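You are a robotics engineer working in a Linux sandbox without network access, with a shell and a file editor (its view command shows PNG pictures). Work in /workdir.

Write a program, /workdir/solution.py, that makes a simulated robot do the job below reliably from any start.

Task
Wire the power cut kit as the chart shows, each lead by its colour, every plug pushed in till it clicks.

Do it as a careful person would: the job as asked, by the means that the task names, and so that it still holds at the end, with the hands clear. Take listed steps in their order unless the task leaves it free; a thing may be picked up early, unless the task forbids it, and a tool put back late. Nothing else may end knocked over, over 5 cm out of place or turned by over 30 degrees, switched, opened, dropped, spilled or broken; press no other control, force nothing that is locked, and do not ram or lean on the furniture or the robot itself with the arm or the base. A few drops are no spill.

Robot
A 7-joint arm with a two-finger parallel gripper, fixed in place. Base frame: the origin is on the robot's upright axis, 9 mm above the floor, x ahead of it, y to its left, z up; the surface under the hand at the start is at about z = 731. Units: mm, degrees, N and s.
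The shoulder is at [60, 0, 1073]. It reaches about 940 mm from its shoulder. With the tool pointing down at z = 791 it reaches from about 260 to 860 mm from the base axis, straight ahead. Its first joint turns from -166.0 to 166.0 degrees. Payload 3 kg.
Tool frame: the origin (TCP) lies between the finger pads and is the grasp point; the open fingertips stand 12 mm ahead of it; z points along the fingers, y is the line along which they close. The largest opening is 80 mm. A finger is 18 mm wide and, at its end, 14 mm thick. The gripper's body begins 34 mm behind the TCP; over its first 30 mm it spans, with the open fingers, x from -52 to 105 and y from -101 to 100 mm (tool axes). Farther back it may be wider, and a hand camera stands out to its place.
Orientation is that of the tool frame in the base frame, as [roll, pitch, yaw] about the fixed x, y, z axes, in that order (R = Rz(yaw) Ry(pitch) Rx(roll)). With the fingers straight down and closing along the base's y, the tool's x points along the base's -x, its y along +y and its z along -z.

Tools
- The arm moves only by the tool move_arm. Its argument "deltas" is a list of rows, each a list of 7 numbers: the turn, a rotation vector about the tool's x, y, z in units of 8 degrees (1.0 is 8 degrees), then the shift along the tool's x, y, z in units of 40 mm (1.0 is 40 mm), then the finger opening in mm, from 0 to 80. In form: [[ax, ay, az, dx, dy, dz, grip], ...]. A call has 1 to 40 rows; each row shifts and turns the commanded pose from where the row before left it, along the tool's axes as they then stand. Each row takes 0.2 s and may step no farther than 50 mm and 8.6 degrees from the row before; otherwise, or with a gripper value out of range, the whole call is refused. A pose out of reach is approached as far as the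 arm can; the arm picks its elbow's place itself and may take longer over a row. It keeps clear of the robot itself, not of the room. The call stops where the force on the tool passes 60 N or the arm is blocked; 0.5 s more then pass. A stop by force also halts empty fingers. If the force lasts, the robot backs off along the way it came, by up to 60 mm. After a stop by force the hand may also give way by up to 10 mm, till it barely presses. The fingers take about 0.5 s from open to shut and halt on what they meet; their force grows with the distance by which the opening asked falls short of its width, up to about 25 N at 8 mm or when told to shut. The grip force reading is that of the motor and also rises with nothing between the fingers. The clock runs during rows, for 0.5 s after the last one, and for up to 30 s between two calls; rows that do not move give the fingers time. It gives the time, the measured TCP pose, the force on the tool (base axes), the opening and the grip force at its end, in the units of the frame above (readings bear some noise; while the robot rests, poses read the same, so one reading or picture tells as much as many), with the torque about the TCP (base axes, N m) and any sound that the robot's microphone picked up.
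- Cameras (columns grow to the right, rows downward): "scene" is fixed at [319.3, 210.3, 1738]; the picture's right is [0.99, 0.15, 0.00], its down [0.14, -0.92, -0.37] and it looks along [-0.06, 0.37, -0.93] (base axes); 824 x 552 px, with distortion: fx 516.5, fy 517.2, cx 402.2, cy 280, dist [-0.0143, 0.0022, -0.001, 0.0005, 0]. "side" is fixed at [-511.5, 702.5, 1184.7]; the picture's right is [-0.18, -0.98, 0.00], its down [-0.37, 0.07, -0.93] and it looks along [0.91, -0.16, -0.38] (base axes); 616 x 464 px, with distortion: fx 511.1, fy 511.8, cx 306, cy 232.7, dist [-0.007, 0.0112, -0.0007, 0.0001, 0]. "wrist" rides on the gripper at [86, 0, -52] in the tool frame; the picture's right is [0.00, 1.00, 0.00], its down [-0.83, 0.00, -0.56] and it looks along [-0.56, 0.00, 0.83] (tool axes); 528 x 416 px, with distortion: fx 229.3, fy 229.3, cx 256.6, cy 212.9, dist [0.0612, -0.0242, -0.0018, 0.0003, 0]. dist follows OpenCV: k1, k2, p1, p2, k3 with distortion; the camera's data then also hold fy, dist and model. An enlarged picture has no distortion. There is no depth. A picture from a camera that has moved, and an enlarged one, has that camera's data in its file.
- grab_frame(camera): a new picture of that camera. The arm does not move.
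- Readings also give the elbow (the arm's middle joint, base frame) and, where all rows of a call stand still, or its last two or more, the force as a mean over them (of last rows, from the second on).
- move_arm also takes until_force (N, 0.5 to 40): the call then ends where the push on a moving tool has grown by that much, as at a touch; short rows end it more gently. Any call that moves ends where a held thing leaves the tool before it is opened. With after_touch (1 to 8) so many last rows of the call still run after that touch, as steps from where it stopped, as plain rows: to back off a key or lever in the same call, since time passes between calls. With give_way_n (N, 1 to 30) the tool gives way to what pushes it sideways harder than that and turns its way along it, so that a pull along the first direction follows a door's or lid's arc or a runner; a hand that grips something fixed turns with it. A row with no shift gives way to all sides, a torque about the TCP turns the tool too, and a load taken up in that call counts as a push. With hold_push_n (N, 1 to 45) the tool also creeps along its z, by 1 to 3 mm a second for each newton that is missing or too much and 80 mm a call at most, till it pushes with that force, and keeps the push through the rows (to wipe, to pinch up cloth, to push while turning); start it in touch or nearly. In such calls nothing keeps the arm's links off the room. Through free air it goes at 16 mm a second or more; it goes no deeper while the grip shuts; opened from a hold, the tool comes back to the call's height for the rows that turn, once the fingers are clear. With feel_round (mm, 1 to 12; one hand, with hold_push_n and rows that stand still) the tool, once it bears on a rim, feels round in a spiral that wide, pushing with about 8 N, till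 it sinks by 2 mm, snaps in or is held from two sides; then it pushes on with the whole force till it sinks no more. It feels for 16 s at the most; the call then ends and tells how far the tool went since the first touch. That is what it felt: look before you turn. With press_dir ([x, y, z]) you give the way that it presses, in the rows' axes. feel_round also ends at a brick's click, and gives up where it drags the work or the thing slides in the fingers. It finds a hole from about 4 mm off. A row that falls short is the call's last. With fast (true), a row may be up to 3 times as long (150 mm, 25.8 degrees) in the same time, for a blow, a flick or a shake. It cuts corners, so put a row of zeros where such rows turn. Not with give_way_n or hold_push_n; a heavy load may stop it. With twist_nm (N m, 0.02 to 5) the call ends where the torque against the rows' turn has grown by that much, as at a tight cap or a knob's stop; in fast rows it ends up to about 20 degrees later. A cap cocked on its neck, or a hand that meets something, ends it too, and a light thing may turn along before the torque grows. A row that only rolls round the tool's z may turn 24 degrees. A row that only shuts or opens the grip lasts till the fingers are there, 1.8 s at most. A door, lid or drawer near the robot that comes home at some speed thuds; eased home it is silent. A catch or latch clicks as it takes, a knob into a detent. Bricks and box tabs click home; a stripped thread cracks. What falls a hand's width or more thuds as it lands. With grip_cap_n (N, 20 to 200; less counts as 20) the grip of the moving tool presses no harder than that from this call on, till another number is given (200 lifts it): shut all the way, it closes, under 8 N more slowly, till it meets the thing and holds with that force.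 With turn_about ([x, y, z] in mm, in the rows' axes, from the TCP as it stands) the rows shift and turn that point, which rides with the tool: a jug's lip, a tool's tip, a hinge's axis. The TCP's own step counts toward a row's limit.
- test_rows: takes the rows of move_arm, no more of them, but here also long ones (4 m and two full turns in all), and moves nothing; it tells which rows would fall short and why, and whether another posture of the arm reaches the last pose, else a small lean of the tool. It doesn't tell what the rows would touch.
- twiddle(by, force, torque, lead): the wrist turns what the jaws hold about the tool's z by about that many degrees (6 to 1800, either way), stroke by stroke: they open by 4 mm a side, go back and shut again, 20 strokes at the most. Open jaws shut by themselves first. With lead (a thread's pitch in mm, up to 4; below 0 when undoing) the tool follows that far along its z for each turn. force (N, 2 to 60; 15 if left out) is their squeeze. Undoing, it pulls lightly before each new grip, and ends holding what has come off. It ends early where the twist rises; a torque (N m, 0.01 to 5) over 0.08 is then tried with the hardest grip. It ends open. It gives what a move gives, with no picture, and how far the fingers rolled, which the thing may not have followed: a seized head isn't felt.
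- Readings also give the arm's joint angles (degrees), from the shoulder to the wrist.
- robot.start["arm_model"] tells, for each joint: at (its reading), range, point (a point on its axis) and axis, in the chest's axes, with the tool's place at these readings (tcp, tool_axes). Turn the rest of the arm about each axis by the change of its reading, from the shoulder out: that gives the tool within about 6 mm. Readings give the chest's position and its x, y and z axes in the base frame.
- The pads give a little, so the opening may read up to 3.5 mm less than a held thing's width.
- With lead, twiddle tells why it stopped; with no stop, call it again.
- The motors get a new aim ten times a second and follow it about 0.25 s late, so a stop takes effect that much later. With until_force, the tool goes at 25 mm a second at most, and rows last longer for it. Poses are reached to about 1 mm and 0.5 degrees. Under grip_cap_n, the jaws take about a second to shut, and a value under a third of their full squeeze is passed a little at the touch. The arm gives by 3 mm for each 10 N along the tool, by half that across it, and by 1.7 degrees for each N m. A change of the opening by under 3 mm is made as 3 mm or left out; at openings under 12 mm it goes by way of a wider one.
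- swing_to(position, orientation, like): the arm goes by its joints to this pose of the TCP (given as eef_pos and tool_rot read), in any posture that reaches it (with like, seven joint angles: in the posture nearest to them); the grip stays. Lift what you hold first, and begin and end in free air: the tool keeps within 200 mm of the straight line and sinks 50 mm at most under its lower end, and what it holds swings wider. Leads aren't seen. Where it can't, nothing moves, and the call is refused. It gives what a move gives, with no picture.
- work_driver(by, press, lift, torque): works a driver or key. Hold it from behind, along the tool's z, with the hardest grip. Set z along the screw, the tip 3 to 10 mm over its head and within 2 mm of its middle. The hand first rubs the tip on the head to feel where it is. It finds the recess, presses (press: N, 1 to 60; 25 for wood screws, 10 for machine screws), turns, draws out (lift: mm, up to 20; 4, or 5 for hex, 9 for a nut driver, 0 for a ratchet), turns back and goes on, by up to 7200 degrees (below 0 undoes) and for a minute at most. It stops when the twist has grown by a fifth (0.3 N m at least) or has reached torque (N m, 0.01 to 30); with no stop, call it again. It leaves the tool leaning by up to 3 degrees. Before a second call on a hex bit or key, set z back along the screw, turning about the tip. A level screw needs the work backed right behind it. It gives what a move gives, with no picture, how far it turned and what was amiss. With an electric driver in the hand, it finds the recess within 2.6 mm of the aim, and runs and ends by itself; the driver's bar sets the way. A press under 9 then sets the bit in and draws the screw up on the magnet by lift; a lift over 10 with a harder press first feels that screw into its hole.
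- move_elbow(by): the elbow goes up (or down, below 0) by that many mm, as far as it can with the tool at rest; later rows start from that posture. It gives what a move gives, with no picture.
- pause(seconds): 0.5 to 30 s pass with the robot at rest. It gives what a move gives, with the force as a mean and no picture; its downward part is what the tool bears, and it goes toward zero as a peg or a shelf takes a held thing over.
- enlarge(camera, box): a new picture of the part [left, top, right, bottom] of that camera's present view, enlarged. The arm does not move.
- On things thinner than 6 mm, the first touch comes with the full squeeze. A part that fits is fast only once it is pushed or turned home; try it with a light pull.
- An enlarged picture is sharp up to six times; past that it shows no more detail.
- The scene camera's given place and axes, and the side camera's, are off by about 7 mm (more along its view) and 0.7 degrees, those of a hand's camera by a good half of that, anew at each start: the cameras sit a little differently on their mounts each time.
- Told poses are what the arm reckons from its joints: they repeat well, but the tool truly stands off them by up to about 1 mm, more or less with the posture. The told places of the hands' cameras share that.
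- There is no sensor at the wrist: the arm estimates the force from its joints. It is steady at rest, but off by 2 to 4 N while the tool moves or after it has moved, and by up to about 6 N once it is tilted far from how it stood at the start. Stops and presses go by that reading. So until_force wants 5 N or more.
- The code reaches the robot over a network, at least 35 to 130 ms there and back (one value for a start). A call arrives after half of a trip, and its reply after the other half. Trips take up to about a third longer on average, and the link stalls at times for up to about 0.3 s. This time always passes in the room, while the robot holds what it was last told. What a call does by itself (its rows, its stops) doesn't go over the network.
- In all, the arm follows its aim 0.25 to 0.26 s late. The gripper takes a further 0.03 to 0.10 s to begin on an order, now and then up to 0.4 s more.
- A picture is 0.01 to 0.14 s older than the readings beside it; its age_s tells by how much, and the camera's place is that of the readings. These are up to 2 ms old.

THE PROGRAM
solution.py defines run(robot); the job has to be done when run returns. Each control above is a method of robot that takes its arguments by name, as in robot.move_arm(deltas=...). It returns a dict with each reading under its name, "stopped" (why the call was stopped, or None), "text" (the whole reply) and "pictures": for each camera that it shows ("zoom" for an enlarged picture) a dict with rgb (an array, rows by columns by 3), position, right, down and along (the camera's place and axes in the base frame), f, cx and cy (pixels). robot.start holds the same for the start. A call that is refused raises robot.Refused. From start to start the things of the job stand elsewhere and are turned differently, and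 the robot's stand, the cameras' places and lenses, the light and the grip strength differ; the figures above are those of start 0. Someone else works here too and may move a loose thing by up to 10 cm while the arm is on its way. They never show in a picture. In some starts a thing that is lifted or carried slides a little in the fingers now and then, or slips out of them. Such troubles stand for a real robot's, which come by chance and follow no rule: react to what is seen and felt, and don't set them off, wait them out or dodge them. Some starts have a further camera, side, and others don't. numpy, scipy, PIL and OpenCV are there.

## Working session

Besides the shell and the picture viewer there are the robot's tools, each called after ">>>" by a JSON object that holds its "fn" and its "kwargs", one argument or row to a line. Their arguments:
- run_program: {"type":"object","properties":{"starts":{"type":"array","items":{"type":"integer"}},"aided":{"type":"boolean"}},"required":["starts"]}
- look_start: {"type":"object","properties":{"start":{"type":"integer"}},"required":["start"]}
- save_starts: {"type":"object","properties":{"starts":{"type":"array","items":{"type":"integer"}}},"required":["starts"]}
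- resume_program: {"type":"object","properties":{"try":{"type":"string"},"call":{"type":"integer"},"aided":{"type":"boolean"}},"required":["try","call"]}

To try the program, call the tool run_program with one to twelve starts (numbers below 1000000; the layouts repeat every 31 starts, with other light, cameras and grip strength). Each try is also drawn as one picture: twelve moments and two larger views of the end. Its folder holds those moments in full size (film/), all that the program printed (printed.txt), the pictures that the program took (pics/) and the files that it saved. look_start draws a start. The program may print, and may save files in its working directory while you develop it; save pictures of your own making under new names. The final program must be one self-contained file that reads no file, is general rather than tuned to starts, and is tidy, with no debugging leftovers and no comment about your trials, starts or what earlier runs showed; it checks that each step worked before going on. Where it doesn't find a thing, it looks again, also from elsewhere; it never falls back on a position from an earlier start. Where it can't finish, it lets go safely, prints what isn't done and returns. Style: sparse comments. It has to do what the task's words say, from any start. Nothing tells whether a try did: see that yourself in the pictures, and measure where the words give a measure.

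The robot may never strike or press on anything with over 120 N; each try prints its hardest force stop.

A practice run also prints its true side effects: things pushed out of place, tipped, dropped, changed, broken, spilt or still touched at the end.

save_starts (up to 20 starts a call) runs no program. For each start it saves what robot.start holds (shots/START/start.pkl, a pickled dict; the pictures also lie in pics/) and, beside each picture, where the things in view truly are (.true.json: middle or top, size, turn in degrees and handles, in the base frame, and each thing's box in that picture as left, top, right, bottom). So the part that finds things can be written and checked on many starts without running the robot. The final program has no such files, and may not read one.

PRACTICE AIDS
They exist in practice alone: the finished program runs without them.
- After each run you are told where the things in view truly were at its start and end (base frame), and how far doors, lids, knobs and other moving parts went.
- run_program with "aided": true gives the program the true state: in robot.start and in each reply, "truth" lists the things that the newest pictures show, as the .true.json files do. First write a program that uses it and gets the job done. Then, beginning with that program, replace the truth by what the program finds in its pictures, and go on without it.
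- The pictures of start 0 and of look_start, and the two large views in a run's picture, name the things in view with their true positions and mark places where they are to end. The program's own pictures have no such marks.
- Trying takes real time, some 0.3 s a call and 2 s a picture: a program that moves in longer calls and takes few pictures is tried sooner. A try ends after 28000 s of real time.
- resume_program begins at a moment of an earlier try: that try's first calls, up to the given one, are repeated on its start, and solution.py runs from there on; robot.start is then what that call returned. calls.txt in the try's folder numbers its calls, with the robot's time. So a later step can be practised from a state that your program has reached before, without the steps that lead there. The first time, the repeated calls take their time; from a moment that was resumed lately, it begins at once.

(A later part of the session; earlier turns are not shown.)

View /workdir/v/a.jpg

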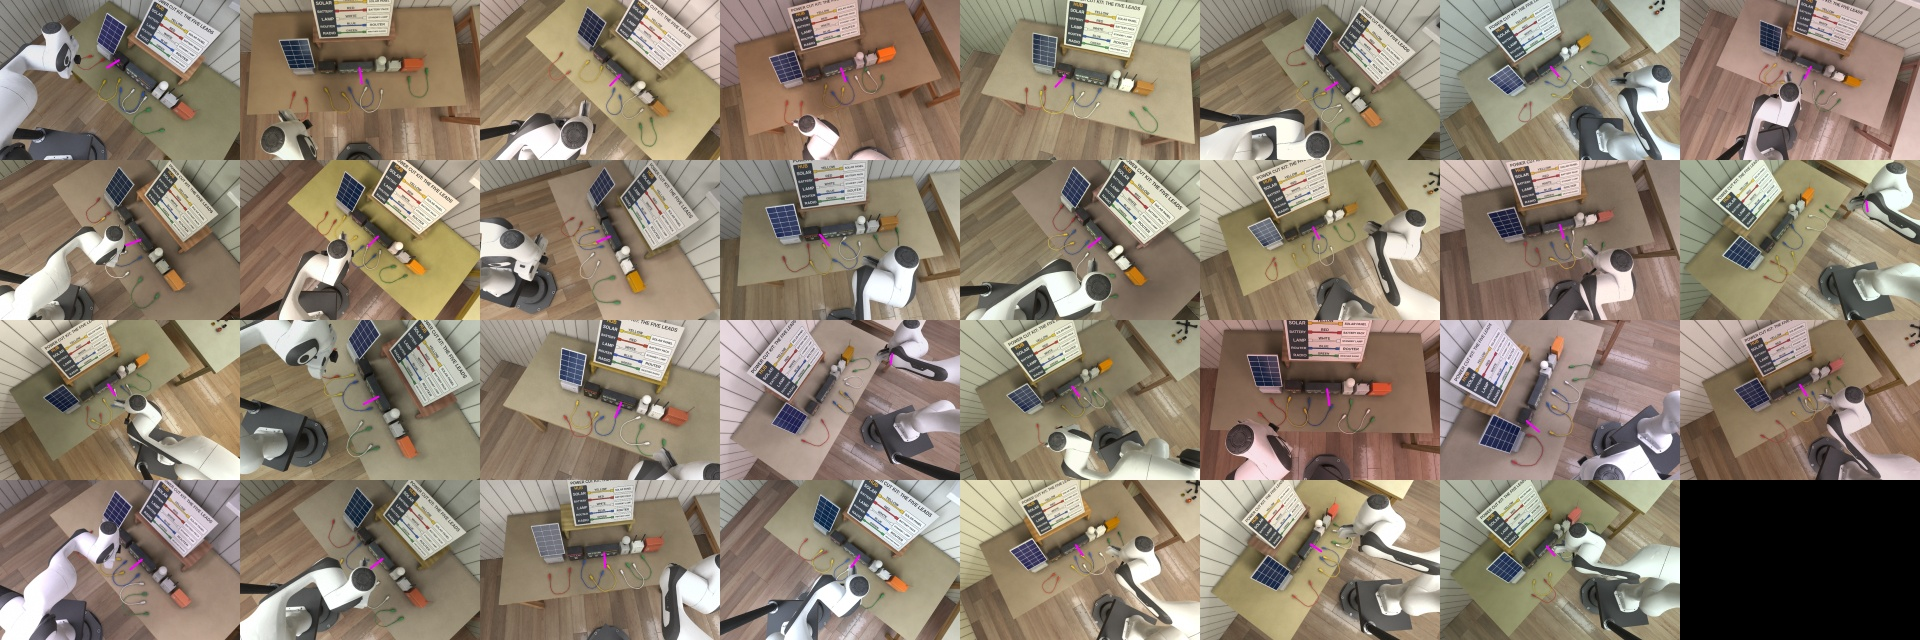

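View /workdir/v/b.jpg

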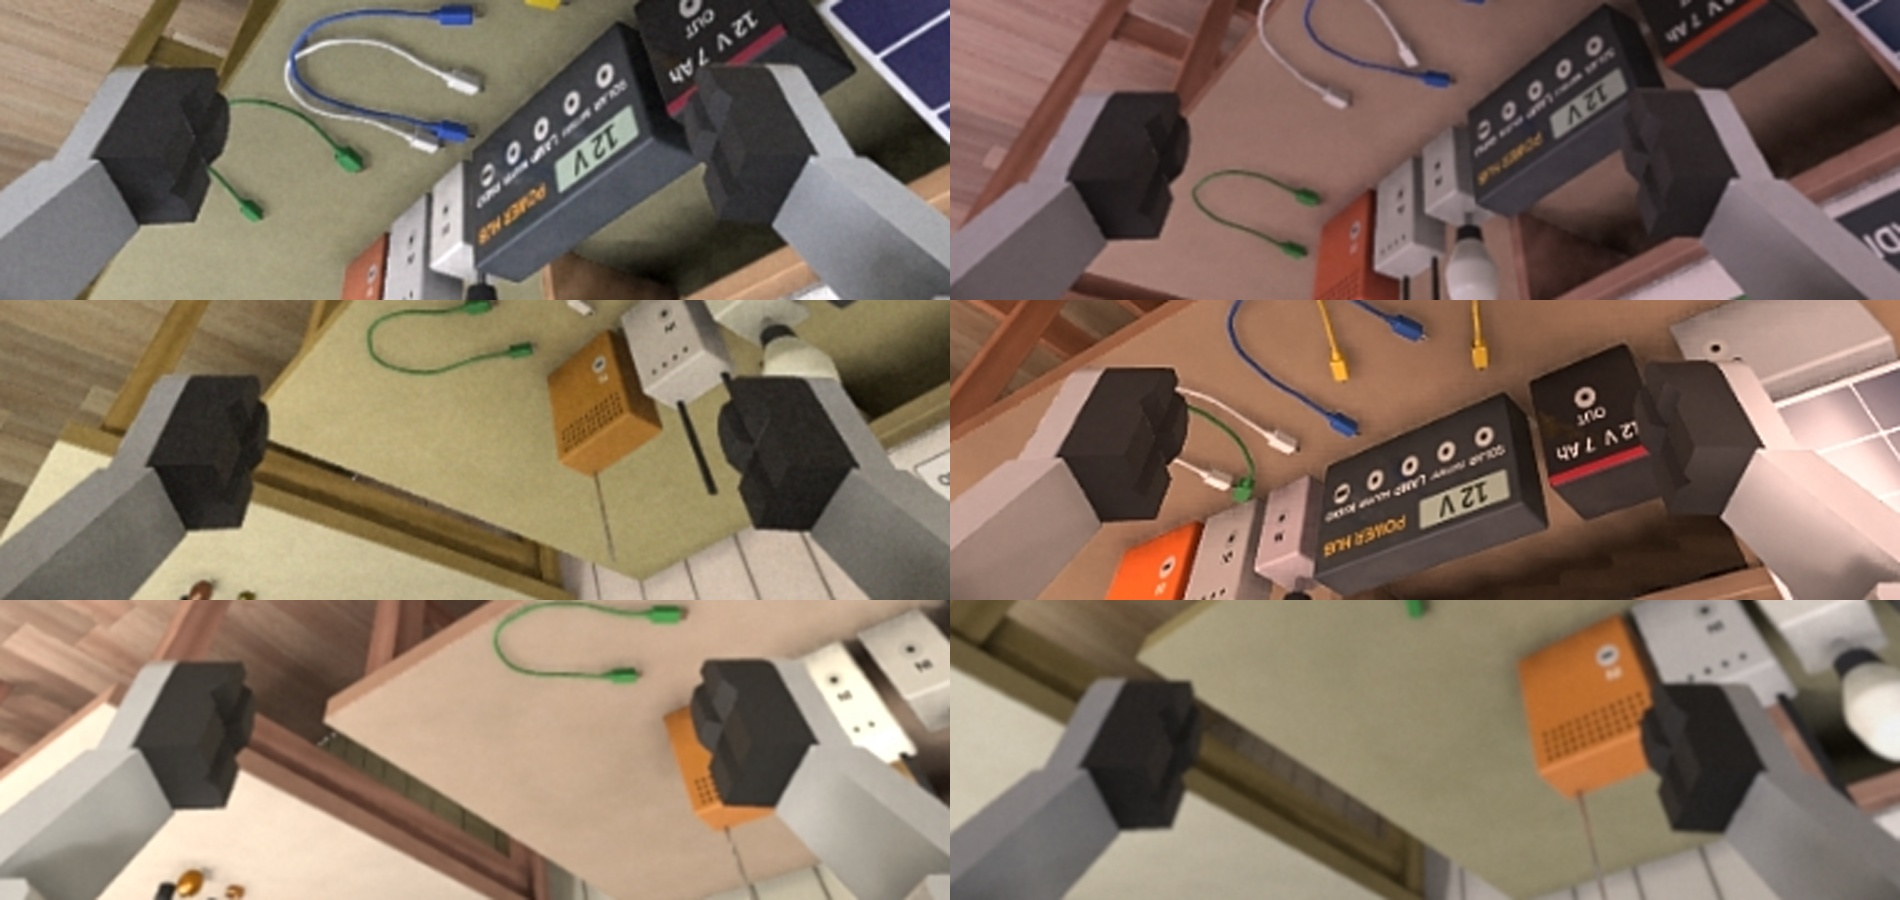

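```bash
cd /workdir; mkdir -p src; cat > src/a_core.py <<'E'
"""Wires the power cut kit: five leads, each from its hub socket to its device.

Places are given in the kit's frame: the origin is on the table under the hub's middle
socket, x runs to the right along the devices' fronts, y into them and z up.
"""
from dataclasses import dataclass, replace

import cv2
import numpy as np
from scipy import ndimage, sparse
from scipy.optimize import least_squares
from scipy.spatial import cKDTree
from scipy.spatial.transform import Rotation

X, Y, Z = np.eye(3)

SOCKETS = ("solar panel", "battery pack", "hub solar", "hub battery", "hub lamp",
           "hub router", "hub radio", "standby lamp", "router", "weather radio")
# Each lead's left and right socket.
CHART = {
    "yellow": ("solar panel", "hub solar"),
    "red": ("battery pack", "hub battery"),
    "white": ("hub lamp", "standby lamp"),
    "blue": ("hub router", "router"),
    "green": ("hub radio", "weather radio"),
}
COLOURS = tuple(CHART)

ROUGH_TABLE = 740.0
SOCKET_HEIGHT = 40.0
HUB_PITCH = 42.0
PAD_CORNER = np.array([8.8, 8.8, -5.0])
TILT = 28.0


class Trouble(Exception):
    """A step did not work."""


def unit(v):
    v = np.asarray(v, float)
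    return v / np.maximum(np.linalg.norm(v, axis=-1, keepdims=True), 1e-9)


def norm(v):
    return np.linalg.norm(v, axis=-1)


def turn(axis, degrees):
    return Rotation.from_rotvec(np.radians(degrees) * np.asarray(axis, float)).as_matrix()


def wrap(degrees, period=360):
    return (degrees + period / 2) % period - period / 2


def heading(v):
    return float(np.degrees(np.arctan2(-v[0], v[1])))


def hand(yaw=0.0, tilt=0.0, roll=0.0):
    """Tool axes facing y with the camera behind, the fingertips tilted forward."""
    return turn(Z, yaw) @ turn(Y, roll) @ turn(X, tilt) @ np.c_[-Y, -X, -Z]


def sample(image, uv, outside=0.0):
    uv = np.asarray(uv, np.float32)
    flat = uv.reshape(-1, 2)
    padded = np.pad(flat, ((0, -len(flat) % 512), (0, 0))).reshape(-1, 512, 2)
    got = cv2.remap(image, padded, None, cv2.INTER_LINEAR, borderValue=(outside,) * 4)
    return got.reshape(-1, *image.shape[2:])[:len(flat)].reshape(uv.shape[:-1] + image.shape[2:])


class View:
    """A picture and the place it was taken from."""

    def __init__(self, picture):
        self.rgb = picture["rgb"]
        self.told_place = np.array(picture["position"], float)
        axes = np.c_[picture["right"], picture["down"], picture["along"]]
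        self.told_axes = Rotation.from_matrix(axes).as_matrix()
        self.place, self.axes = self.told_place, self.told_axes
        self.focal = np.array([picture["f"], picture.get("fy", picture["f"])], float)
        self.centre = np.array([picture["cx"], picture["cy"]], float)
        self.dist = np.array(picture.get("dist", np.zeros(5)), float)

    def settle(self, mount, origin, axes):
        """Corrects the pose by the mount's error and puts it into the given frame."""
        self.place = (self.told_place + self.told_axes @ mount[:3] - origin) @ axes
        self.axes = axes.T @ self.told_axes @ turn(mount[3:], 1)
        return self

    def project(self, points):
        q = (np.asarray(points) - self.place) @ self.axes
        depth = np.maximum(q[..., 2], 1.0)
        x, y = q[..., 0] / depth, q[..., 1] / depth
        k1, k2, p1, p2, k3 = self.dist
        r2 = np.minimum(x * x + y * y, 2.4)
        gain = 1 + r2 * (k1 + r2 * (k2 + r2 * k3))
        u = x * gain + 2 * p1 * x * y + p2 * (r2 + 2 * x * x)
        v = y * gain + 2 * p2 * x * y + p1 * (r2 + 2 * y * y)
        return np.stack([u, v], -1) * self.focal + self.centre

    def rays(self, uv):
        uv = np.asarray(uv, float)
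        plain = ((uv - self.centre) / self.focal).reshape(-1, 1, 2)
        q = cv2.undistortPoints(plain, np.eye(3), self.dist).reshape(uv.shape)
        return unit(q @ self.axes[:, :2].T + self.axes[:, 2])

    def hit(self, uv, axis, level):
        """Where the pixels' rays meet the plane on which that coordinate equals level."""
        rays = self.rays(uv)
        return self.place + rays * ((level - self.place[axis]) / (rays[..., axis, None] + 1e-9))

    def shows(self, uv, margin=0):
        return np.all((uv >= margin) & (uv <= np.array(self.rgb.shape[1::-1]) - 1 - margin), -1)


class Arm:
    """The robot, driven in a frame of choice."""

    def __init__(self, robot):
        self.robot = robot
        self.origin, self.axes = np.zeros(3), np.eye(3)
        self.mount = np.zeros(6)
        self.grip = 80.0
        self.reading = robot.start
        self.aim = self.pose
        self.wide = View(robot.start["pictures"]["wrist"])
        self.mountings = []
        self.note_mounting(self.wide)

    def note_mounting(self, view):
        axes = self.axes @ self.pose[1]
        self.mountings.append(np.c_[axes.T @ view.told_axes,
                                    (view.told_place - self.reading["eef_pos"]) @ axes])

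    def camera(self, place=np.zeros(3), axes=np.eye(3), mount=None):
        """The wrist camera as it would stand with the tool at that pose."""
        mean = np.mean(self.mountings, 0)
        self.wide.told_place, self.wide.told_axes = place + axes @ mean[:, 3], axes @ mean[:, :3]
        return self.wide.settle(self.mount if mount is None else mount, np.zeros(3), np.eye(3))

    def reframe(self, origin, axes):
        self.aim = (self.aim[0] - origin) @ axes, axes.T @ self.aim[1]
        self.origin, self.axes = self.origin + self.axes @ origin, self.axes @ axes

    @property
    def pose(self):
        axes = Rotation.from_euler("xyz", self.reading["tool_rot"], degrees=True).as_matrix()
        return (np.array(self.reading["eef_pos"]) - self.origin) @ self.axes, self.axes.T @ axes

    @property
    def force(self):
        return np.array(self.reading["force"]) @ self.axes

    @property
    def opening(self):
        return self.reading["opening"]

    def heard(self, *sounds):
        lines = [s for s in self.reading["text"].splitlines() if s.startswith("heard")]
        return any(sound in line for sound in sounds for line in lines)

    def rows(self, poses, step=40.0, swing=8.0):
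        rows, (place, axes) = [], self.aim
        for goal, goal_axes in poses:
            spin = Rotation.from_matrix(axes.T @ goal_axes).as_rotvec(degrees=True)
            shift = np.asarray(goal, float) - place
            n = int(max(norm(shift) / step, norm(spin) / swing)) + 1
            for i in range(n):
                local = shift @ (axes @ turn(spin, i / n))
                rows.append([float(v) for v in (*spin / n / 8, *local / n / 40, self.grip)])
            place, axes = place + shift, goal_axes
        return rows

    def move(self, *poses, step=40.0, swing=8.0, **options):
        """Goes through the poses in straight lines; False if the arm was stopped."""
        rows = self.rows(poses, step, swing)
        for i in range(0, len(rows), 40):
            self.reading = self.robot.move_arm(deltas=rows[i:i + 40], **options)
            if self.reading["stopped"]:
                self.aim = self.pose
                return False
        self.aim = np.asarray(poses[-1][0], float), poses[-1][1]
        if norm(self.force) < 6 and norm(self.aim[0] - self.pose[0]) > 3:
            self.aim = self.pose
        return True

    def shift(self, by, **options):
        return self.move((self.aim[0] + by, self.aim[1]), **options)

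    def set_grip(self, opening):
        self.grip = float(np.clip(opening, 0, 80))
        self.reading = self.robot.move_arm(deltas=[[0, 0, 0, 0, 0, 0, self.grip]])

    def look(self, at=None, zoom=1.0):
        """A wrist picture, whole or enlarged about a point."""
        if at is None:
            view = View(self.robot.grab_frame(camera="wrist")["pictures"]["wrist"])
            self.note_mounting(view)
        else:
            size = np.array(self.wide.rgb.shape[1::-1])
            half = size / zoom / 2
            middle = np.clip(self.camera(*self.pose).project(at), half, size - half)
            box = [int(v) for v in (*(middle - half), *(middle + half))]
            view = View(self.robot.enlarge(camera="wrist", box=box)["pictures"]["zoom"])
        return view.settle(self.mount, self.origin, self.axes)
E
cat > src/b_kit.py <<'E'


# ---------------------------------------------------------------- finding the sockets

def log_grey(view):
    return np.log(view.rgb.astype(np.float32).mean(2) + 12)


def find_holes(view, radii=(1.3, 1.8, 2.5, 3.5, 5.0)):
    """Pixels and strengths of dark spots that are paler all round."""
    grey = log_grey(view)
    size = grey.shape[::-1]
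    best = np.zeros_like(grey)
    for r in radii:
        soft = cv2.GaussianBlur(grey, (0, 0), 0.4 * r)
        for wide, high in ((2.1, 1.7), (2.7, 1.6)):
            ring = [cv2.warpAffine(soft, np.float32([[1, 0, wide * r * np.cos(a)],
                                                     [0, 1, high * r * np.sin(a)]]), size)
                    for a in np.arange(8) * np.pi / 4]
            best = np.maximum(best, np.min(ring, 0) - soft)
    v, u = np.nonzero((best == cv2.dilate(best, np.ones((7, 7)))) & (best > 0.12))
    order = np.argsort(-best[v, u])[:150]
    return np.c_[u, v][order].astype(float), best[v, u][order]


def find_hub(view, level):
    """The hub's five sockets from left to right, if they are at about that height."""
    uv, strength = find_holes(view)
    if len(uv) < 4:
        return None
    spots, grey = view.hit(uv, 2, level), log_grey(view)
    tree = cKDTree(spots)
    best, found = 0.0, None
    for i, j in tree.query_pairs(3.5 * HUB_PITCH):
        if np.cross(spots[j] - spots[i], spots[i] - view.place)[2] < 0:
            i, j = j, i
        pitch = (spots[j] - spots[i]) / 3
        row = spots[i] + np.arange(5)[:, None] * pitch
        off, index = tree.query(row[:4])
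        if norm(pitch) < 0.85 * HUB_PITCH or off.max() > 6:
            continue
        rings = sample(grey, view.project(row - 6 * Z))
        between = sample(grey, view.project(row[:4] + pitch / 2))
        score = strength[index].min()
        if rings.min() - np.median(between) > 0.25 and score > best:
            best, found = score, row
    return found


def hole_centre(view, near):
    """The pixel at the middle of the socket's hole near that point, or None."""
    grey = view.rgb.astype(np.float32).mean(2)
    steps = np.arange(-48, 49) / 4
    grid = near + steps[None, :, None] * X + steps[:, None, None] * Z
    uv = view.project(grid)
    if not view.shows(uv).all():
        return None
    patch = cv2.GaussianBlur(sample(grey, uv), (0, 0), 1.0)
    close = norm(grid - near) < 4.5
    seed = np.unravel_index(np.where(close, cv2.GaussianBlur(patch, (0, 0), 5), 999).argmin(), close.shape)
    dark, pale = patch[seed], np.percentile(patch[norm(grid - grid[seed]) < 8], 70)
    labels, _ = ndimage.label(patch < dark + 0.4 * (pale - dark))
    hole = grid[labels == labels[seed]]
    width, _, height = np.ptp(hole, axis=0)
    if pale < 1.4 * dark + 5 or not (4 < width < 15.5 and 2.2 < height < 8.5):
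        return None
    return view.project(hole.mean(0))


def triangulate(sightings):
    """The point that the (view, pixel) pairs look at."""
    across = [np.eye(3) - np.outer(view.rays(uv), view.rays(uv)) for view, uv in sightings]
    return np.linalg.solve(sum(across), sum(a @ view.place for a, (view, _) in zip(across, sightings)))


def row_frame(points):
    """Axes with x along the points, which are ordered from left to right."""
    along = np.linalg.svd((points - points.mean(0)) * [1, 1, 0])[2][0]
    along *= np.sign(along @ (points[-1] - points[0]))
    return np.c_[along, np.cross(Z, along), Z]


def pad_corners(grey, camera, opening):
    """Each open pad's rear outer corner, as (place on the tool, pixel)."""
    found = []
    along = np.linspace(0.2, 1, 10)[:, None]
    for side in (-1, 1):
        corner = (PAD_CORNER + Y * opening / 2) * [1, side, 1]
        pixel = camera.project(corner)
        edges = []
        for run in (12 * Z, -14 * X):
            line = camera.project(corner + along * run)
            normal = unit((line[-1] - line[0])[::-1] * [1, -1])
            edges.append((line - pixel, 1.2 * normal * np.sign(normal[0] * side)))
        for steps in (np.arange(-22, 22.1, 0.5), np.arange(-1, 1.01, 0.05)):
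            tries = pixel + np.stack(np.meshgrid(steps, steps), -1).reshape(-1, 1, 2)
            steep = [np.maximum(sample(grey, tries + line + out) - sample(grey, tries + line - out), 0)
                     for line, out in edges]
            pixel = tries[np.sqrt(steep).sum((0, 2)).argmax(), 0]
        found.append((corner, pixel))
    return found


def adjust(arm, tracks, pads):
    """Solves for the wrist camera's mounting error and the tracked points together."""
    views = {id(view): view for track in tracks for view, _ in track}.values()

    def misfit(guess):
        mount, points = guess[:6], guess[6:].reshape(-1, 3)
        for view in views:
            view.settle(mount, arm.origin, arm.axes)
        camera = arm.camera(mount=mount)
        parts = [(view.project(p) - uv) / view.focal * norm(p - view.place) / 0.4
                 for p, track in zip(points, tracks) for view, uv in track]
        parts += [(camera.project(p) - uv) / 0.5 for p, uv in pads] * 8
        return np.concatenate(parts + [mount[:3] / 4, mount[3:] / 0.4])

    start = np.r_[arm.mount, np.ravel([triangulate(track) for track in tracks])]
    solved = least_squares(misfit, start, loss="soft_l1", max_nfev=40)
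    return solved.x[:6], solved.x[6:].reshape(-1, 3), solved.fun


def locate_hub(arm):
    """Looks round for the hub and sets the arm's frame roughly on it."""
    scene = View(arm.robot.start["pictures"]["scene"])
    first = heading(scene.hit(scene.centre, 2, ROUGH_TABLE))
    level = ROUGH_TABLE + SOCKET_HEIGHT
    for offset in (0, -15, 15, -35, 35, 60, -60, -90):
        bearings = np.linspace(heading(arm.aim[0]), first + offset, 4)[1:]
        arm.move(*[(turn(Z, b) @ [0, 480, level + 210], hand(b, 5)) for b in bearings])
        row = find_hub(arm.look(), level)
        if row is None:
            row = find_hub(arm.look(turn(Z, bearings[-1]) @ [0, 760, level], 1.8), level)
        if row is None:
            continue
        axes, views, rows = row_frame(row), [], []
        for x in (-70, 70):
            arm.move((row[2] + axes @ [x, -160, 150], axes @ hand(0, 8)))
            views.append(arm.look())
            rows.append(find_hub(views[-1], level))
        if all(r is not None for r in rows):
            row = np.array([triangulate([(v, v.project(r[i])) for v, r in zip(views, rows)])
                            for i in range(5)])
            arm.reframe(row.mean(0) - SOCKET_HEIGHT * Z, row_frame(row))
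            return views
    raise Trouble("the hub was not found")


def socket_tracks(views):
    """Sightings of the holes along the devices' fronts, grouped by socket from left to right."""
    seen = []
    for view in views:
        uv, strength = find_holes(view)
        for spot in view.hit(uv[strength > 0.2], 1, 0.0) if (strength > 0.2).any() else ():
            slant = abs(spot[0] - view.place[0]) / abs(view.place[1])
            if abs(spot[2] - SOCKET_HEIGHT) < 9 and slant < 0.85:
                pixel = hole_centre(view, spot)
                if pixel is not None:
                    seen.append((view.hit(pixel, 1, 0.0)[0], view, pixel))
    seen.sort(key=lambda s: s[0])
    tracks, last = [], -np.inf
    for x, view, pixel in seen:
        if x - last > 14:
            tracks.append({})
        tracks[-1][id(view)], last = (view, pixel), x
    tracks = [list(t.values()) for t in tracks if len(t) > 1]
    return [t for t in tracks if norm((triangulate(t) - SOCKET_HEIGHT * Z) / [np.inf, 20, 9]) < 1]
E
cat > src/collect.py <<'E'

import pickle,time
np.set_printoptions(precision=2,suppress=True,linewidth=200)
def run(robot):
    t0=time.time()
    arm=Arm(robot); D={'truth':robot.start.get('truth')}
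    def pack(vs): return [dict(v.__dict__) for v in vs]
    D['hub']=pack(locate_hub(arm))
    vs=[]
    for x,y,z,yaw,tilt in [(170,-110,110,0,20),(290,-110,110,0,20),(230,-130,150,0,12),(60,-80,100,0,20),(-60,-80,100,0,20),(-180,-110,110,0,20),(-280,-110,110,0,20)]:
        arm.move((np.array([x,y,z]),hand(yaw,tilt))); vs.append(arm.look())
    D['sock']=pack(vs); vs=[]
    for i,x in enumerate(np.arange(-420,421,105)):
        y,z,tilt=[(-110,170,-12),(-210,160,0)][i%2]
        ok=arm.move((np.array([x,y,z]),hand(0,tilt))); vs.append(arm.look())
        if not ok or norm(arm.pose[0]-[x,y,z])>3: print(x,arm.pose[0],arm.reading['text'])
    D['survey']=pack(vs)
    D['arm']={k:v for k,v in arm.__dict__.items() if k not in('robot','wide')}; D['wide']=dict(arm.wide.__dict__)
    pickle.dump(D,open('data.pkl','wb')); print(time.time()-t0)
E
cat src/a_core.py src/b_kit.py src/collect.py > solution.py
```

```text
(no output)
```

>>> {"fn": "run_program", "kwargs": {
  "starts": [0,4,9],
  "aided": true
}}

```text
start 0: the program ran to its end; ended at 33 s after 38 calls; force stops 0; side effects: none; picture: runs/010_start0/film.png
truly, at the start (base frame, mm): yellow lead middle [210.0, 511.0, 733.0]; yellow plug middle [171.0, 588.0, 737.0], turned -19.0 degrees; yellow plug middle [274.0, 617.0, 737.0], turned -16.0 degrees; red lead middle [10.0, 709.0, 733.0]; red plug middle [27.0, 779.0, 737.0], turned -68.0 degrees; red plug middle [126.0, 762.0, 737.0], turned -46.0 degrees; white lead middle [377.0, 452.0, 736.0]; white plug middle [379.0, 553.0, 737.0], turned -31.0 degrees; white plug middle [468.0, 515.0, 737.0], turned -31.0 degrees; blue lead middle [362.0, 454.0, 735.0]; blue plug middle [294.0, 548.0, 737.0], turned 0.0 degrees; blue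 plug middle [452.0, 542.0, 737.0], turned -20.0 degrees; green lead middle [465.0, 335.0, 733.0]; green plug middle [497.0, 437.0, 737.0], turned -62.0 degrees; green plug middle [590.0, 320.0, 736.0], turned -68.0 degrees
truly, at the end (base frame, mm): yellow lead middle [210.0, 511.0, 733.0]; yellow plug middle [171.0, 588.0, 737.0], turned -19.0 degrees; yellow plug middle [274.0, 617.0, 737.0], turned -16.0 degrees; red lead middle [10.0, 709.0, 733.0]; red plug middle [27.0, 779.0, 737.0], turned -68.0 degrees; red plug middle [126.0, 762.0, 737.0], turned -46.0 degrees; white lead middle [377.0, 452.0, 736.0]; white plug middle [379.0, 553.0, 737.0], turned -31.0 degrees; white plug middle [468.0, 515.0, 737.0], turned -31.0 degrees; blue lead middle [362.0, 454.0, 735.0]; blue plug middle [294.0, 548.0, 737.0], turned 0.0 degrees; blue plug middle [452.0, 542.0, 737.0], turned -20.0 degrees; green lead middle [465.0, 335.0, 733.0]; green plug middle [497.0, 437.0, 737.0], turned -62.0 degrees; green plug middle [590.0, 320.0, 736.0], turned -68.0 degrees
41.09266924858093

start 4: the program ran to its end; ended at 33 s after 38 calls; force stops 0; side effects: none; picture: runs/010_start4/film.png
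truly, at the start (base frame, mm): yellow lead middle [323.0, 467.0, 753.0]; yellow plug middle [311.0, 600.0, 754.0], turned -37.0 degrees; yellow plug middle [457.0, 450.0, 754.0], turned -66.0 degrees; red lead middle [249.0, 565.0, 751.0]; red plug middle [240.0, 676.0, 754.0], turned -29.0 degrees; red plug middle [348.0, 616.0, 754.0], turned -29.0 degrees; white lead middle [462.0, 345.0, 751.0]; white plug middle [534.0, 430.0, 754.0], turned -74.0 degrees; white plug middle [568.0, 311.0, 754.0], turned -74.0 degrees; blue lead middle [514.0, 393.0, 752.0]; blue plug middle [520.0, 520.0, 754.0], turned -32.0 degrees; blue plug middle [643.0, 379.0, 754.0], turned -68.0 degrees; green lead middle [747.0, 27.0, 751.0]; green plug middle [708.0, 133.0, 754.0], turned 1.0 degrees; green plug middle [799.0, 105.0, 754.0], turned 4.0 degrees
truly, at the end (base frame, mm): yellow lead middle [323.0, 467.0, 753.0]; yellow plug middle [311.0, 600.0, 754.0], turned -37.0 degrees; yellow plug middle [457.0, 450.0, 754.0], turned -66.0 degrees; red lead middle [249.0, 565.0, 751.0]; red plug middle [240.0, 676.0, 754.0], turned -29.0 degrees; red plug middle [348.0, 616.0, 754.0], turned -29.0 degrees; white lead middle [462.0, 345.0, 751.0]; white plug middle [534.0, 430.0, 754.0], turned -74.0 degrees; white plug middle [568.0, 311.0, 754.0], turned -74.0 degrees; blue lead middle [514.0, 393.0, 752.0]; blue plug middle [520.0, 520.0, 754.0], turned -32.0 degrees; blue plug middle [643.0, 379.0, 754.0], turned -68.0 degrees; green lead middle [747.0, 27.0, 751.0]; green plug middle [708.0, 133.0, 754.0], turned 1.0 degrees; green plug middle [799.0, 105.0, 754.0], turned 4.0 degrees
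39.7486617565155

start 9: the program ran to its end; ended at 33 s after 38 calls; force stops 0; side effects: none; picture: runs/010_start9/film.png
truly, at the start (base frame, mm): yellow lead middle [188.0, 644.0, 744.0]; yellow plug middle [212.0, 780.0, 747.0], turned -24.0 degrees; yellow plug middle [298.0, 621.0, 747.0], turned -54.0 degrees; red lead middle [55.0, 698.0, 744.0]; red plug middle [71.0, 809.0, 747.0], turned -18.0 degrees; red plug middle [137.0, 745.0, 747.0], turned -31.0 degrees; white lead middle [410.0, 441.0, 745.0]; white plug middle [388.0, 551.0, 747.0], turned -16.0 degrees; white plug middle [483.0, 513.0, 747.0], turned -9.0 degrees; blue lead middle [328.0, 448.0, 744.0]; blue plug middle [347.0, 547.0, 747.0], turned -47.0 degrees; blue plug middle [441.0, 483.0, 747.0], turned -46.0 degrees; green lead middle [538.0, 333.0, 744.0]; green plug middle [579.0, 404.0, 747.0], turned -82.0 degrees; green plug middle [663.0, 335.0, 747.0], turned -67.0 degrees
truly, at the end (base frame, mm): yellow lead middle [188.0, 644.0, 744.0]; yellow plug middle [212.0, 780.0, 747.0], turned -24.0 degrees; yellow plug middle [298.0, 621.0, 747.0], turned -54.0 degrees; red lead middle [55.0, 698.0, 744.0]; red plug middle [71.0, 809.0, 747.0], turned -18.0 degrees; red plug middle [137.0, 745.0, 747.0], turned -31.0 degrees; white lead middle [410.0, 441.0, 745.0]; white plug middle [388.0, 551.0, 747.0], turned -16.0 degrees; white plug middle [483.0, 513.0, 747.0], turned -9.0 degrees; blue lead middle [328.0, 448.0, 744.0]; blue plug middle [347.0, 547.0, 747.0], turned -47.0 degrees; blue plug middle [441.0, 483.0, 747.0], turned -46.0 degrees; green lead middle [538.0, 333.0, 744.0]; green plug middle [579.0, 404.0, 747.0], turned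 -82.0 degrees; green plug middle [663.0, 335.0, 747.0], turned -67.0 degrees
-420 [-392.97 -112.16  157.82] clock: 19.5
eef_pos: [67.8, 788.6, 897.6]
tool_rot: [179.9, -5.8, -130.7]
force: [-0.1, 0.5, -0.6]
moment: [-0.06, 0.08, 0.11]
opening: 80.1
grip_force: 0.1
joint angles: [90.1, 68.5, -4.5, 34.0, 8.0, 82.2, 37.5]
elbow: [65.9, 324.0, 1112.9]
out of reach, approached as far as the arm can: row 4 (row 4: the arm is stretched; short by 29.0 mm and 6.0 degrees)
joints allow a turn about the tool's z of: [80.0, -250.0]
chest position: [-0.1, 0.2, 1073.1]
chest axes: [[1.0, 0.0, 0.0], [0.0, 1.0, 0.0], [0.0, 0.0, 1.0]]
315 [ 313.81 -212.43  162.12] clock: 31.3
eef_pos: [535.5, 249.3, 901.9]
tool_rot: [-179.8, -0.1, -131.4]
force: [-1.7, 1.7, 0.0]
moment: [-0.05, -0.14, 0.03]
opening: 80.1
grip_force: 0.0
joint angles: [50.0, 13.7, -22.1, 129.7, 8.0, 37.9, -26.5]
elbow: [179.9, 94.0, 1362.0]
joints allow a turn about the tool's z of: [180.0, -190.0]
chest position: [-0.1, 0.2, 1073.1]
chest axes: [[1.0, -0.0001, 0.0], [0.0001, 1.0, 0.0], [0.0, 0.0, 1.0]]
41.339088439941406
```

```bash
cd /workdir
sed -i 's/np.arange(-420,421,105)/np.arange(-385,386,110)/; s/\[(-110,170,-12),(-210,160,0)\]\[i%2\]/[(-110,170,-12),(-210,160,0)][[1,0,1,0,1,0,0,1][i]]/; s/>3: print(x,arm.pose\[0\],arm.reading\[.text.\])/>5: print(x,arm.pose[0])/' src/collect.py; cat src/a_core.py src/b_kit.py src/collect.py > solution.py
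```

```text
(no output)
```

>>> {"fn": "run_program", "kwargs": {
  "starts": [1,3,6,14,19,22,29,17,13],
  "aided": true
}}

```text
start 1: the program ran to its end; ended at 32 s after 36 calls; force stops 0; side effects: none; picture: runs/011_start1/film.png
truly, at the start (base frame, mm): yellow lead middle [257.0, 537.0, 744.0]; yellow plug middle [247.0, 668.0, 747.0], turned -7.0 degrees; yellow plug middle [316.0, 574.0, 747.0], turned 5.0 degrees; red lead middle [26.0, 669.0, 744.0]; red plug middle [69.0, 774.0, 747.0], turned -53.0 degrees; red plug middle [108.0, 696.0, 747.0], turned -24.0 degrees; white lead middle [410.0, 423.0, 746.0]; white plug middle [451.0, 514.0, 747.0], turned -67.0 degrees; white plug middle [518.0, 436.0, 747.0], turned -40.0 degrees; blue lead middle [406.0, 469.0, 744.0]; blue plug middle [369.0, 574.0, 747.0], turned -14.0 degrees; blue plug middle [489.0, 543.0, 747.0], turned -14.0 degrees; green lead middle [726.0, 294.0, 744.0]; green plug middle [711.0, 386.0, 747.0], turned -40.0 degrees; green plug middle [839.0, 354.0, 748.0], turned -40.0 degrees
truly, at the end (base frame, mm): yellow lead middle [257.0, 537.0, 744.0]; yellow plug middle [247.0, 668.0, 747.0], turned -7.0 degrees; yellow plug middle [316.0, 574.0, 747.0], turned 5.0 degrees; red lead middle [26.0, 669.0, 744.0]; red plug middle [69.0, 774.0, 747.0], turned -53.0 degrees; red plug middle [108.0, 696.0, 747.0], turned -24.0 degrees; white lead middle [410.0, 423.0, 746.0]; white plug middle [451.0, 514.0, 747.0], turned -67.0 degrees; white plug middle [518.0, 436.0, 747.0], turned -40.0 degrees; blue lead middle [406.0, 469.0, 744.0]; blue plug middle [369.0, 574.0, 747.0], turned -14.0 degrees; blue plug middle [489.0, 543.0, 747.0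], turned -14.0 degrees; green lead middle [726.0, 294.0, 744.0]; green plug middle [711.0, 386.0, 747.0], turned -40.0 degrees; green plug middle [839.0, 354.0, 748.0], turned -40.0 degrees
40.02136826515198

start 3: the program ran to its end; ended at 34 s after 36 calls; force stops 0; side effects: none; picture: runs/011_start3/film.png
truly, at the start (base frame, mm): yellow lead middle [434.0, 498.0, 735.0]; yellow plug middle [519.0, 570.0, 738.0], turned -83.0 degrees; yellow plug middle [533.0, 447.0, 738.0], turned -83.0 degrees; red lead middle [248.0, 720.0, 735.0]; red plug middle [326.0, 792.0, 738.0], turned -78.0 degrees; red plug middle [352.0, 693.0, 738.0], turned -77.0 degrees; white lead middle [609.0, 277.0, 735.0]; white plug middle [643.0, 382.0, 738.0], turned -46.0 degrees; white plug middle [705.0, 308.0, 738.0], turned -44.0 degrees; blue lead middle [495.0, 405.0, 736.0]; blue plug middle [486.0, 508.0, 738.0], turned -36.0 degrees; blue plug middle [617.0, 444.0, 738.0], turned -46.0 degrees; green lead middle [624.0, 271.0, 736.0]; green plug middle [726.0, 330.0, 738.0], turned -114.0 degrees; green plug middle [699.0, 201.0, 739.0], turned -75.0 degrees
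truly, at the end (base frame, mm): yellow lead middle [434.0, 498.0, 735.0]; yellow plug middle [519.0, 570.0, 738.0], turned -83.0 degrees; yellow plug middle [533.0, 447.0, 738.0], turned -83.0 degrees; red lead middle [248.0, 720.0, 735.0]; red plug middle [326.0, 792.0, 738.0], turned -78.0 degrees; red plug middle [352.0, 693.0, 738.0], turned -77.0 degrees; white lead middle [609.0, 277.0, 735.0]; white plug middle [643.0, 382.0, 738.0], turned -46.0 degrees; white plug middle [705.0, 308.0, 738.0], turned -44.0 degrees; blue lead middle [495.0, 405.0, 736.0]; blue plug middle [486.0, 508.0, 738.0], turned -36.0 degrees; blue plug middle [617.0, 444.0, 738.0], turned -46.0 degrees; green lead middle [624.0, 271.0, 736.0]; green plug middle [726.0, 330.0, 738.0], turned -114.0 degrees; green plug middle [699.0, 201.0, 739.0], turned -75.0 degrees
44.78195261955261

start 6: the program ran to its end; ended at 28 s after 36 calls; force stops 0; side effects: none; picture: runs/011_start6/film.png
truly, at the start (base frame, mm): yellow lead middle [380.0, 336.0, 733.0]; yellow plug middle [343.0, 442.0, 737.0], turned -11.0 degrees; yellow plug middle [491.0, 398.0, 737.0], turned -30.0 degrees; red lead middle [171.0, 672.0, 733.0]; red plug middle [251.0, 673.0, 737.0], turned -129.0 degrees; red plug middle [268.0, 633.0, 737.0], turned -91.0 degrees; white lead middle [475.0, 164.0, 730.0]; white plug middle [469.0, 267.0, 737.0], turned -37.0 degrees; white plug middle [595.0, 206.0, 737.0], turned -48.0 degrees; blue lead middle [469.0, 365.0, 735.0]; blue plug middle [453.0, 504.0, 737.0], turned -15.0 degrees; blue plug middle [585.0, 353.0, 737.0], turned -37.0 degrees; green lead middle [665.0, 26.0, 734.0]; green plug middle [640.0, 138.0, 737.0],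 turned -7.0 degrees; green plug middle [737.0, 96.0, 737.0], turned -10.0 degrees
truly, at the end (base frame, mm): yellow lead middle [380.0, 336.0, 733.0]; yellow plug middle [343.0, 442.0, 737.0], turned -11.0 degrees; yellow plug middle [491.0, 398.0, 737.0], turned -30.0 degrees; red lead middle [171.0, 672.0, 733.0]; red plug middle [251.0, 673.0, 737.0], turned -129.0 degrees; red plug middle [268.0, 633.0, 737.0], turned -91.0 degrees; white lead middle [475.0, 164.0, 730.0]; white plug middle [469.0, 267.0, 737.0], turned -37.0 degrees; white plug middle [595.0, 206.0, 737.0], turned -48.0 degrees; blue lead middle [469.0, 365.0, 735.0]; blue plug middle [453.0, 504.0, 737.0], turned -15.0 degrees; blue plug middle [585.0, 353.0, 737.0], turned -37.0 degrees; green lead middle [665.0, 26.0, 734.0]; green plug middle [640.0, 138.0, 737.0], turned -7.0 degrees; green plug middle [737.0, 96.0, 737.0], turned -10.0 degrees
37.783793210983276

start 14: the program ran to its end; ended at 30 s after 36 calls; force stops 0; side effects: none; picture: runs/011_start14/film.png
truly, at the start (base frame, mm): yellow lead middle [278.0, 368.0, 735.0]; yellow plug middle [204.0, 464.0, 739.0], turned 25.0 degrees; yellow plug middle [355.0, 453.0, 740.0], turned -14.0 degrees; red lead middle [101.0, 567.0, 736.0]; red plug middle [148.0, 684.0, 739.0], turned -42.0 degrees; red plug middle [173.0, 588.0, 739.0], turned -18.0 degrees; white lead middle [389.0, 373.0, 736.0]; white plug middle [463.0, 492.0, 739.0], turned -36.0 degrees; white plug middle [476.0, 326.0, 739.0], turned -74.0 degrees; blue lead middle [303.0, 428.0, 736.0]; blue plug middle [284.0, 539.0, 739.0], turned -24.0 degrees; blue plug middle [398.0, 489.0, 739.0], turned -25.0 degrees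; green lead middle [436.0, 276.0, 737.0]; green plug middle [477.0, 376.0, 739.0], turned -66.0 degrees; green plug middle [555.0, 263.0, 739.0], turned -64.0 degrees
truly, at the end (base frame, mm): yellow lead middle [278.0, 368.0, 735.0]; yellow plug middle [204.0, 464.0, 739.0], turned 25.0 degrees; yellow plug middle [355.0, 453.0, 740.0], turned -14.0 degrees; red lead middle [101.0, 567.0, 736.0]; red plug middle [148.0, 684.0, 739.0], turned -42.0 degrees; red plug middle [173.0, 588.0, 739.0], turned -18.0 degrees; white lead middle [389.0, 373.0, 736.0]; white plug middle [463.0, 492.0, 739.0], turned -36.0 degrees; white plug middle [476.0, 326.0, 739.0], turned -74.0 degrees; blue lead middle [303.0, 428.0, 736.0]; blue plug middle [284.0, 539.0, 739.0], turned -24.0 degrees; blue plug middle [398.0, 489.0, 739.0], turned -25.0 degrees; green lead middle [436.0, 276.0, 737.0]; green plug middle [477.0, 376.0, 739.0], turned -66.0 degrees; green plug middle [555.0, 263.0, 739.0], turned -64.0 degrees
41.22235321998596

start 19: the program ran to its end; ended at 33 s after 36 calls; force stops 0; side effects: none; picture: runs/011_start19/film.png
truly, at the start (base frame, mm): yellow lead middle [336.0, 360.0, 750.0]; yellow plug middle [355.0, 436.0, 751.0], turned -58.0 degrees; yellow plug middle [459.0, 384.0, 752.0], turned -70.0 degrees; red lead middle [169.0, 655.0, 748.0]; red plug middle [198.0, 788.0, 751.0], turned -42.0 degrees; red plug middle [290.0, 604.0, 751.0], turned -79.0 degrees; white lead middle [506.0, 227.0, 748.0]; white plug middle [514.0, 309.0, 751.0], turned -47.0 degrees; white plug middle [557.0, 310.0, 751.0], turned 10.0 degrees; blue lead middle [329.0, 374.0, 749.0]; blue plug middle [398.0, 464.0, 751.0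], turned -68.0 degrees; blue plug middle [434.0, 348.0, 752.0], turned -70.0 degrees; green lead middle [641.0, 98.0, 748.0]; green plug middle [603.0, 201.0, 751.0], turned 0.0 degrees; green plug middle [700.0, 180.0, 752.0], turned -2.0 degrees
truly, at the end (base frame, mm): yellow lead middle [336.0, 360.0, 750.0]; yellow plug middle [355.0, 436.0, 751.0], turned -58.0 degrees; yellow plug middle [459.0, 384.0, 752.0], turned -70.0 degrees; red lead middle [169.0, 655.0, 748.0]; red plug middle [198.0, 788.0, 751.0], turned -42.0 degrees; red plug middle [290.0, 604.0, 751.0], turned -79.0 degrees; white lead middle [506.0, 227.0, 748.0]; white plug middle [514.0, 309.0, 751.0], turned -47.0 degrees; white plug middle [557.0, 310.0, 751.0], turned 10.0 degrees; blue lead middle [329.0, 374.0, 749.0]; blue plug middle [398.0, 464.0, 751.0], turned -68.0 degrees; blue plug middle [434.0, 348.0, 752.0], turned -70.0 degrees; green lead middle [641.0, 98.0, 748.0]; green plug middle [603.0, 201.0, 751.0], turned 0.0 degrees; green plug middle [700.0, 180.0, 752.0], turned -2.0 degrees
39.046979904174805

start 22: the program ran to its end; ended at 32 s after 36 calls; force stops 0; side effects: none; picture: runs/011_start22/film.png
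truly, at the start (base frame, mm): yellow lead middle [392.0, 400.0, 738.0]; yellow plug middle [400.0, 506.0, 740.0], turned -63.0 degrees; yellow plug middle [526.0, 395.0, 740.0], turned -69.0 degrees; red lead middle [355.0, 662.0, 737.0]; red plug middle [388.0, 785.0, 740.0], turned -62.0 degrees; red plug middle [470.0, 627.0, 740.0], turned -49.0 degrees; white lead middle [524.0, 258.0, 738.0]; white plug middle [607.0, 344.0, 740.0], turned -69.0 degrees; white plug middle [618.0, 224.0, 740.0], turned -72.0 degrees; blue lead middle [504.0, 351.0, 737.0]; blue plug middle [565.0, 416.0, 740.0], turned -105.0 degrees; blue plug middle [617.0, 323.0, 740.0], turned -70.0 degrees; green lead middle [607.0, 56.0, 737.0]; green plug middle [601.0, 162.0, 740.0], turned -24.0 degrees; green plug middle [696.0, 118.0, 741.0], turned -25.0 degrees
truly, at the end (base frame, mm): yellow lead middle [392.0, 400.0, 738.0]; yellow plug middle [400.0, 506.0, 740.0], turned -63.0 degrees; yellow plug middle [526.0, 395.0, 740.0], turned -69.0 degrees; red lead middle [355.0, 662.0, 737.0]; red plug middle [388.0, 785.0, 740.0], turned -62.0 degrees; red plug middle [470.0, 627.0, 740.0], turned -49.0 degrees; white lead middle [524.0, 258.0, 738.0]; white plug middle [607.0, 344.0, 740.0], turned -69.0 degrees; white plug middle [618.0, 224.0, 740.0], turned -72.0 degrees; blue lead middle [504.0, 351.0, 737.0]; blue plug middle [565.0, 416.0, 740.0], turned -105.0 degrees; blue plug middle [617.0, 323.0, 740.0], turned -70.0 degrees; green lead middle [607.0, 56.0, 737.0]; green plug middle [601.0, 162.0, 740.0], turned -24.0 degrees; green plug middle [696.0, 118.0, 741.0], turned -25.0 degrees
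42.51122808456421

start 29: the program ran to its end; ended at 27 s after 36 calls; force stops 0; side effects: none; picture: runs/011_start29/film.png
truly, at the start (base frame, mm): yellow lead middle [273.0, 386.0, 736.0]; yellow plug middle [271.0, 485.0, 738.0], turned -42.0 degrees; yellow plug middle [370.0, 445.0, 738.0], turned -25.0 degrees; red lead middle [60.0, 576.0, 735.0]; red plug middle [84.0, 696.0, 738.0], turned -39.0 degrees; red plug middle [179.0, 571.0, 738.0], turned -72.0 degrees; white lead middle [506.0, 254.0, 736.0]; white plug middle [466.0, 335.0, 738.0], turned -23.0 degrees; white plug middle [596.0, 347.0, 738.0], turned -13.0 degrees; blue lead middle [357.0, 381.0, 735.0]; blue plug middle [364.0, 471.0, 738.0], turned -51.0 degrees; blue plug middle [450.0, 444.0, 738.0], turned -19.0 degrees; green lead middle [543.0, 263.0, 735.0]; green plug middle [495.0, 360.0, 738.0], turned -14.0 degrees; green plug middle [654.0, 333.0, 738.0], turned -35.0 degrees
truly, at the end (base frame, mm): yellow lead middle [273.0, 386.0, 736.0]; yellow plug middle [271.0, 485.0, 738.0], turned -42.0 degrees; yellow plug middle [370.0, 445.0, 738.0], turned -25.0 degrees; red lead middle [60.0, 576.0, 735.0]; red plug middle [84.0, 696.0, 738.0], turned -39.0 degrees; red plug middle [179.0, 571.0, 738.0], turned -72.0 degrees; white lead middle [506.0, 254.0, 736.0]; white plug middle [466.0, 335.0, 738.0], turned -23.0 degrees; white plug middle [596.0, 347.0, 738.0], turned -13.0 degrees; blue lead middle [357.0, 381.0, 735.0]; blue plug middle [364.0, 471.0, 738.0], turned -51.0 degrees; blue plug middle [450.0, 444.0, 738.0], turned -19.0 degrees; green lead middle [543.0, 263.0, 735.0]; green plug middle [495.0, 360.0, 738.0], turned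 -14.0 degrees; green plug middle [654.0, 333.0, 738.0], turned -35.0 degrees
37.99460005760193

start 17: the program ran to its end; ended at 27 s after 36 calls; force stops 0; side effects: none; picture: runs/011_start17/film.png
truly, at the start (base frame, mm): yellow lead middle [263.0, 458.0, 738.0]; yellow plug middle [361.0, 560.0, 741.0], turned -58.0 degrees; yellow plug middle [331.0, 414.0, 741.0], turned -59.0 degrees; red lead middle [156.0, 563.0, 738.0]; red plug middle [184.0, 702.0, 741.0], turned -37.0 degrees; red plug middle [268.0, 523.0, 741.0], turned -57.0 degrees; white lead middle [512.0, 138.0, 737.0]; white plug middle [511.0, 274.0, 741.0], turned -14.0 degrees; white plug middle [604.0, 156.0, 742.0], turned -25.0 degrees; blue lead middle [401.0, 394.0, 738.0]; blue plug middle [396.0, 520.0, 741.0], turned -54.0 degrees; blue plug middle [535.0, 378.0, 741.0], turned -55.0 degrees; green lead middle [530.0, 150.0, 738.0]; green plug middle [565.0, 256.0, 741.0], turned -52.0 degrees; green plug middle [641.0, 158.0, 741.0], turned -52.0 degrees
truly, at the end (base frame, mm): yellow lead middle [263.0, 458.0, 738.0]; yellow plug middle [361.0, 560.0, 741.0], turned -58.0 degrees; yellow plug middle [331.0, 414.0, 741.0], turned -59.0 degrees; red lead middle [156.0, 563.0, 738.0]; red plug middle [184.0, 702.0, 741.0], turned -37.0 degrees; red plug middle [268.0, 523.0, 741.0], turned -57.0 degrees; white lead middle [512.0, 138.0, 737.0]; white plug middle [511.0, 274.0, 741.0], turned -14.0 degrees; white plug middle [604.0, 156.0, 742.0], turned -25.0 degrees; blue lead middle [401.0, 394.0, 738.0]; blue plug middle [396.0, 520.0, 741.0], turned -54.0 degrees; blue plug middle [535.0, 378.0, 741.0], turned -55.0 degrees; green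 lead middle [530.0, 150.0, 738.0]; green plug middle [565.0, 256.0, 741.0], turned -52.0 degrees; green plug middle [641.0, 158.0, 741.0], turned -52.0 degrees
38.502341508865356

start 13: the program ran to its end; ended at 28 s after 36 calls; force stops 0; side effects: none; picture: runs/011_start13/film.png
truly, at the start (base frame, mm): yellow lead middle [194.0, 513.0, 742.0]; yellow plug middle [193.0, 604.0, 745.0], turned -41.0 degrees; yellow plug middle [298.0, 571.0, 745.0], turned -55.0 degrees; red lead middle [-8.0, 684.0, 742.0]; red plug middle [91.0, 726.0, 745.0], turned -91.0 degrees; red plug middle [62.0, 692.0, 745.0], turned -45.0 degrees; white lead middle [302.0, 364.0, 738.0]; white plug middle [358.0, 467.0, 746.0], turned -47.0 degrees; white plug middle [394.0, 368.0, 745.0], turned -42.0 degrees; blue lead middle [361.0, 451.0, 742.0]; blue plug middle [399.0, 534.0, 745.0], turned -71.0 degrees; blue plug middle [447.0, 484.0, 745.0], turned -3.0 degrees; green lead middle [557.0, 300.0, 742.0]; green plug middle [568.0, 421.0, 745.0], turned -33.0 degrees; green plug middle [648.0, 330.0, 745.0], turned -25.0 degrees
truly, at the end (base frame, mm): yellow lead middle [194.0, 513.0, 742.0]; yellow plug middle [193.0, 604.0, 745.0], turned -41.0 degrees; yellow plug middle [298.0, 571.0, 745.0], turned -55.0 degrees; red lead middle [-8.0, 684.0, 742.0]; red plug middle [91.0, 726.0, 745.0], turned -91.0 degrees; red plug middle [62.0, 692.0, 745.0], turned -45.0 degrees; white lead middle [302.0, 364.0, 738.0]; white plug middle [358.0, 467.0, 746.0], turned -47.0 degrees; white plug middle [394.0, 368.0, 745.0], turned -42.0 degrees; blue lead middle [361.0, 451.0, 742.0]; blue plug middle [399.0, 534.0, 745.0], turned -71.0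 degrees; blue plug middle [447.0, 484.0, 745.0], turned -3.0 degrees; green lead middle [557.0, 300.0, 742.0]; green plug middle [568.0, 421.0, 745.0], turned -33.0 degrees; green plug middle [648.0, 330.0, 745.0], turned -25.0 degrees
38.052154779434204
```

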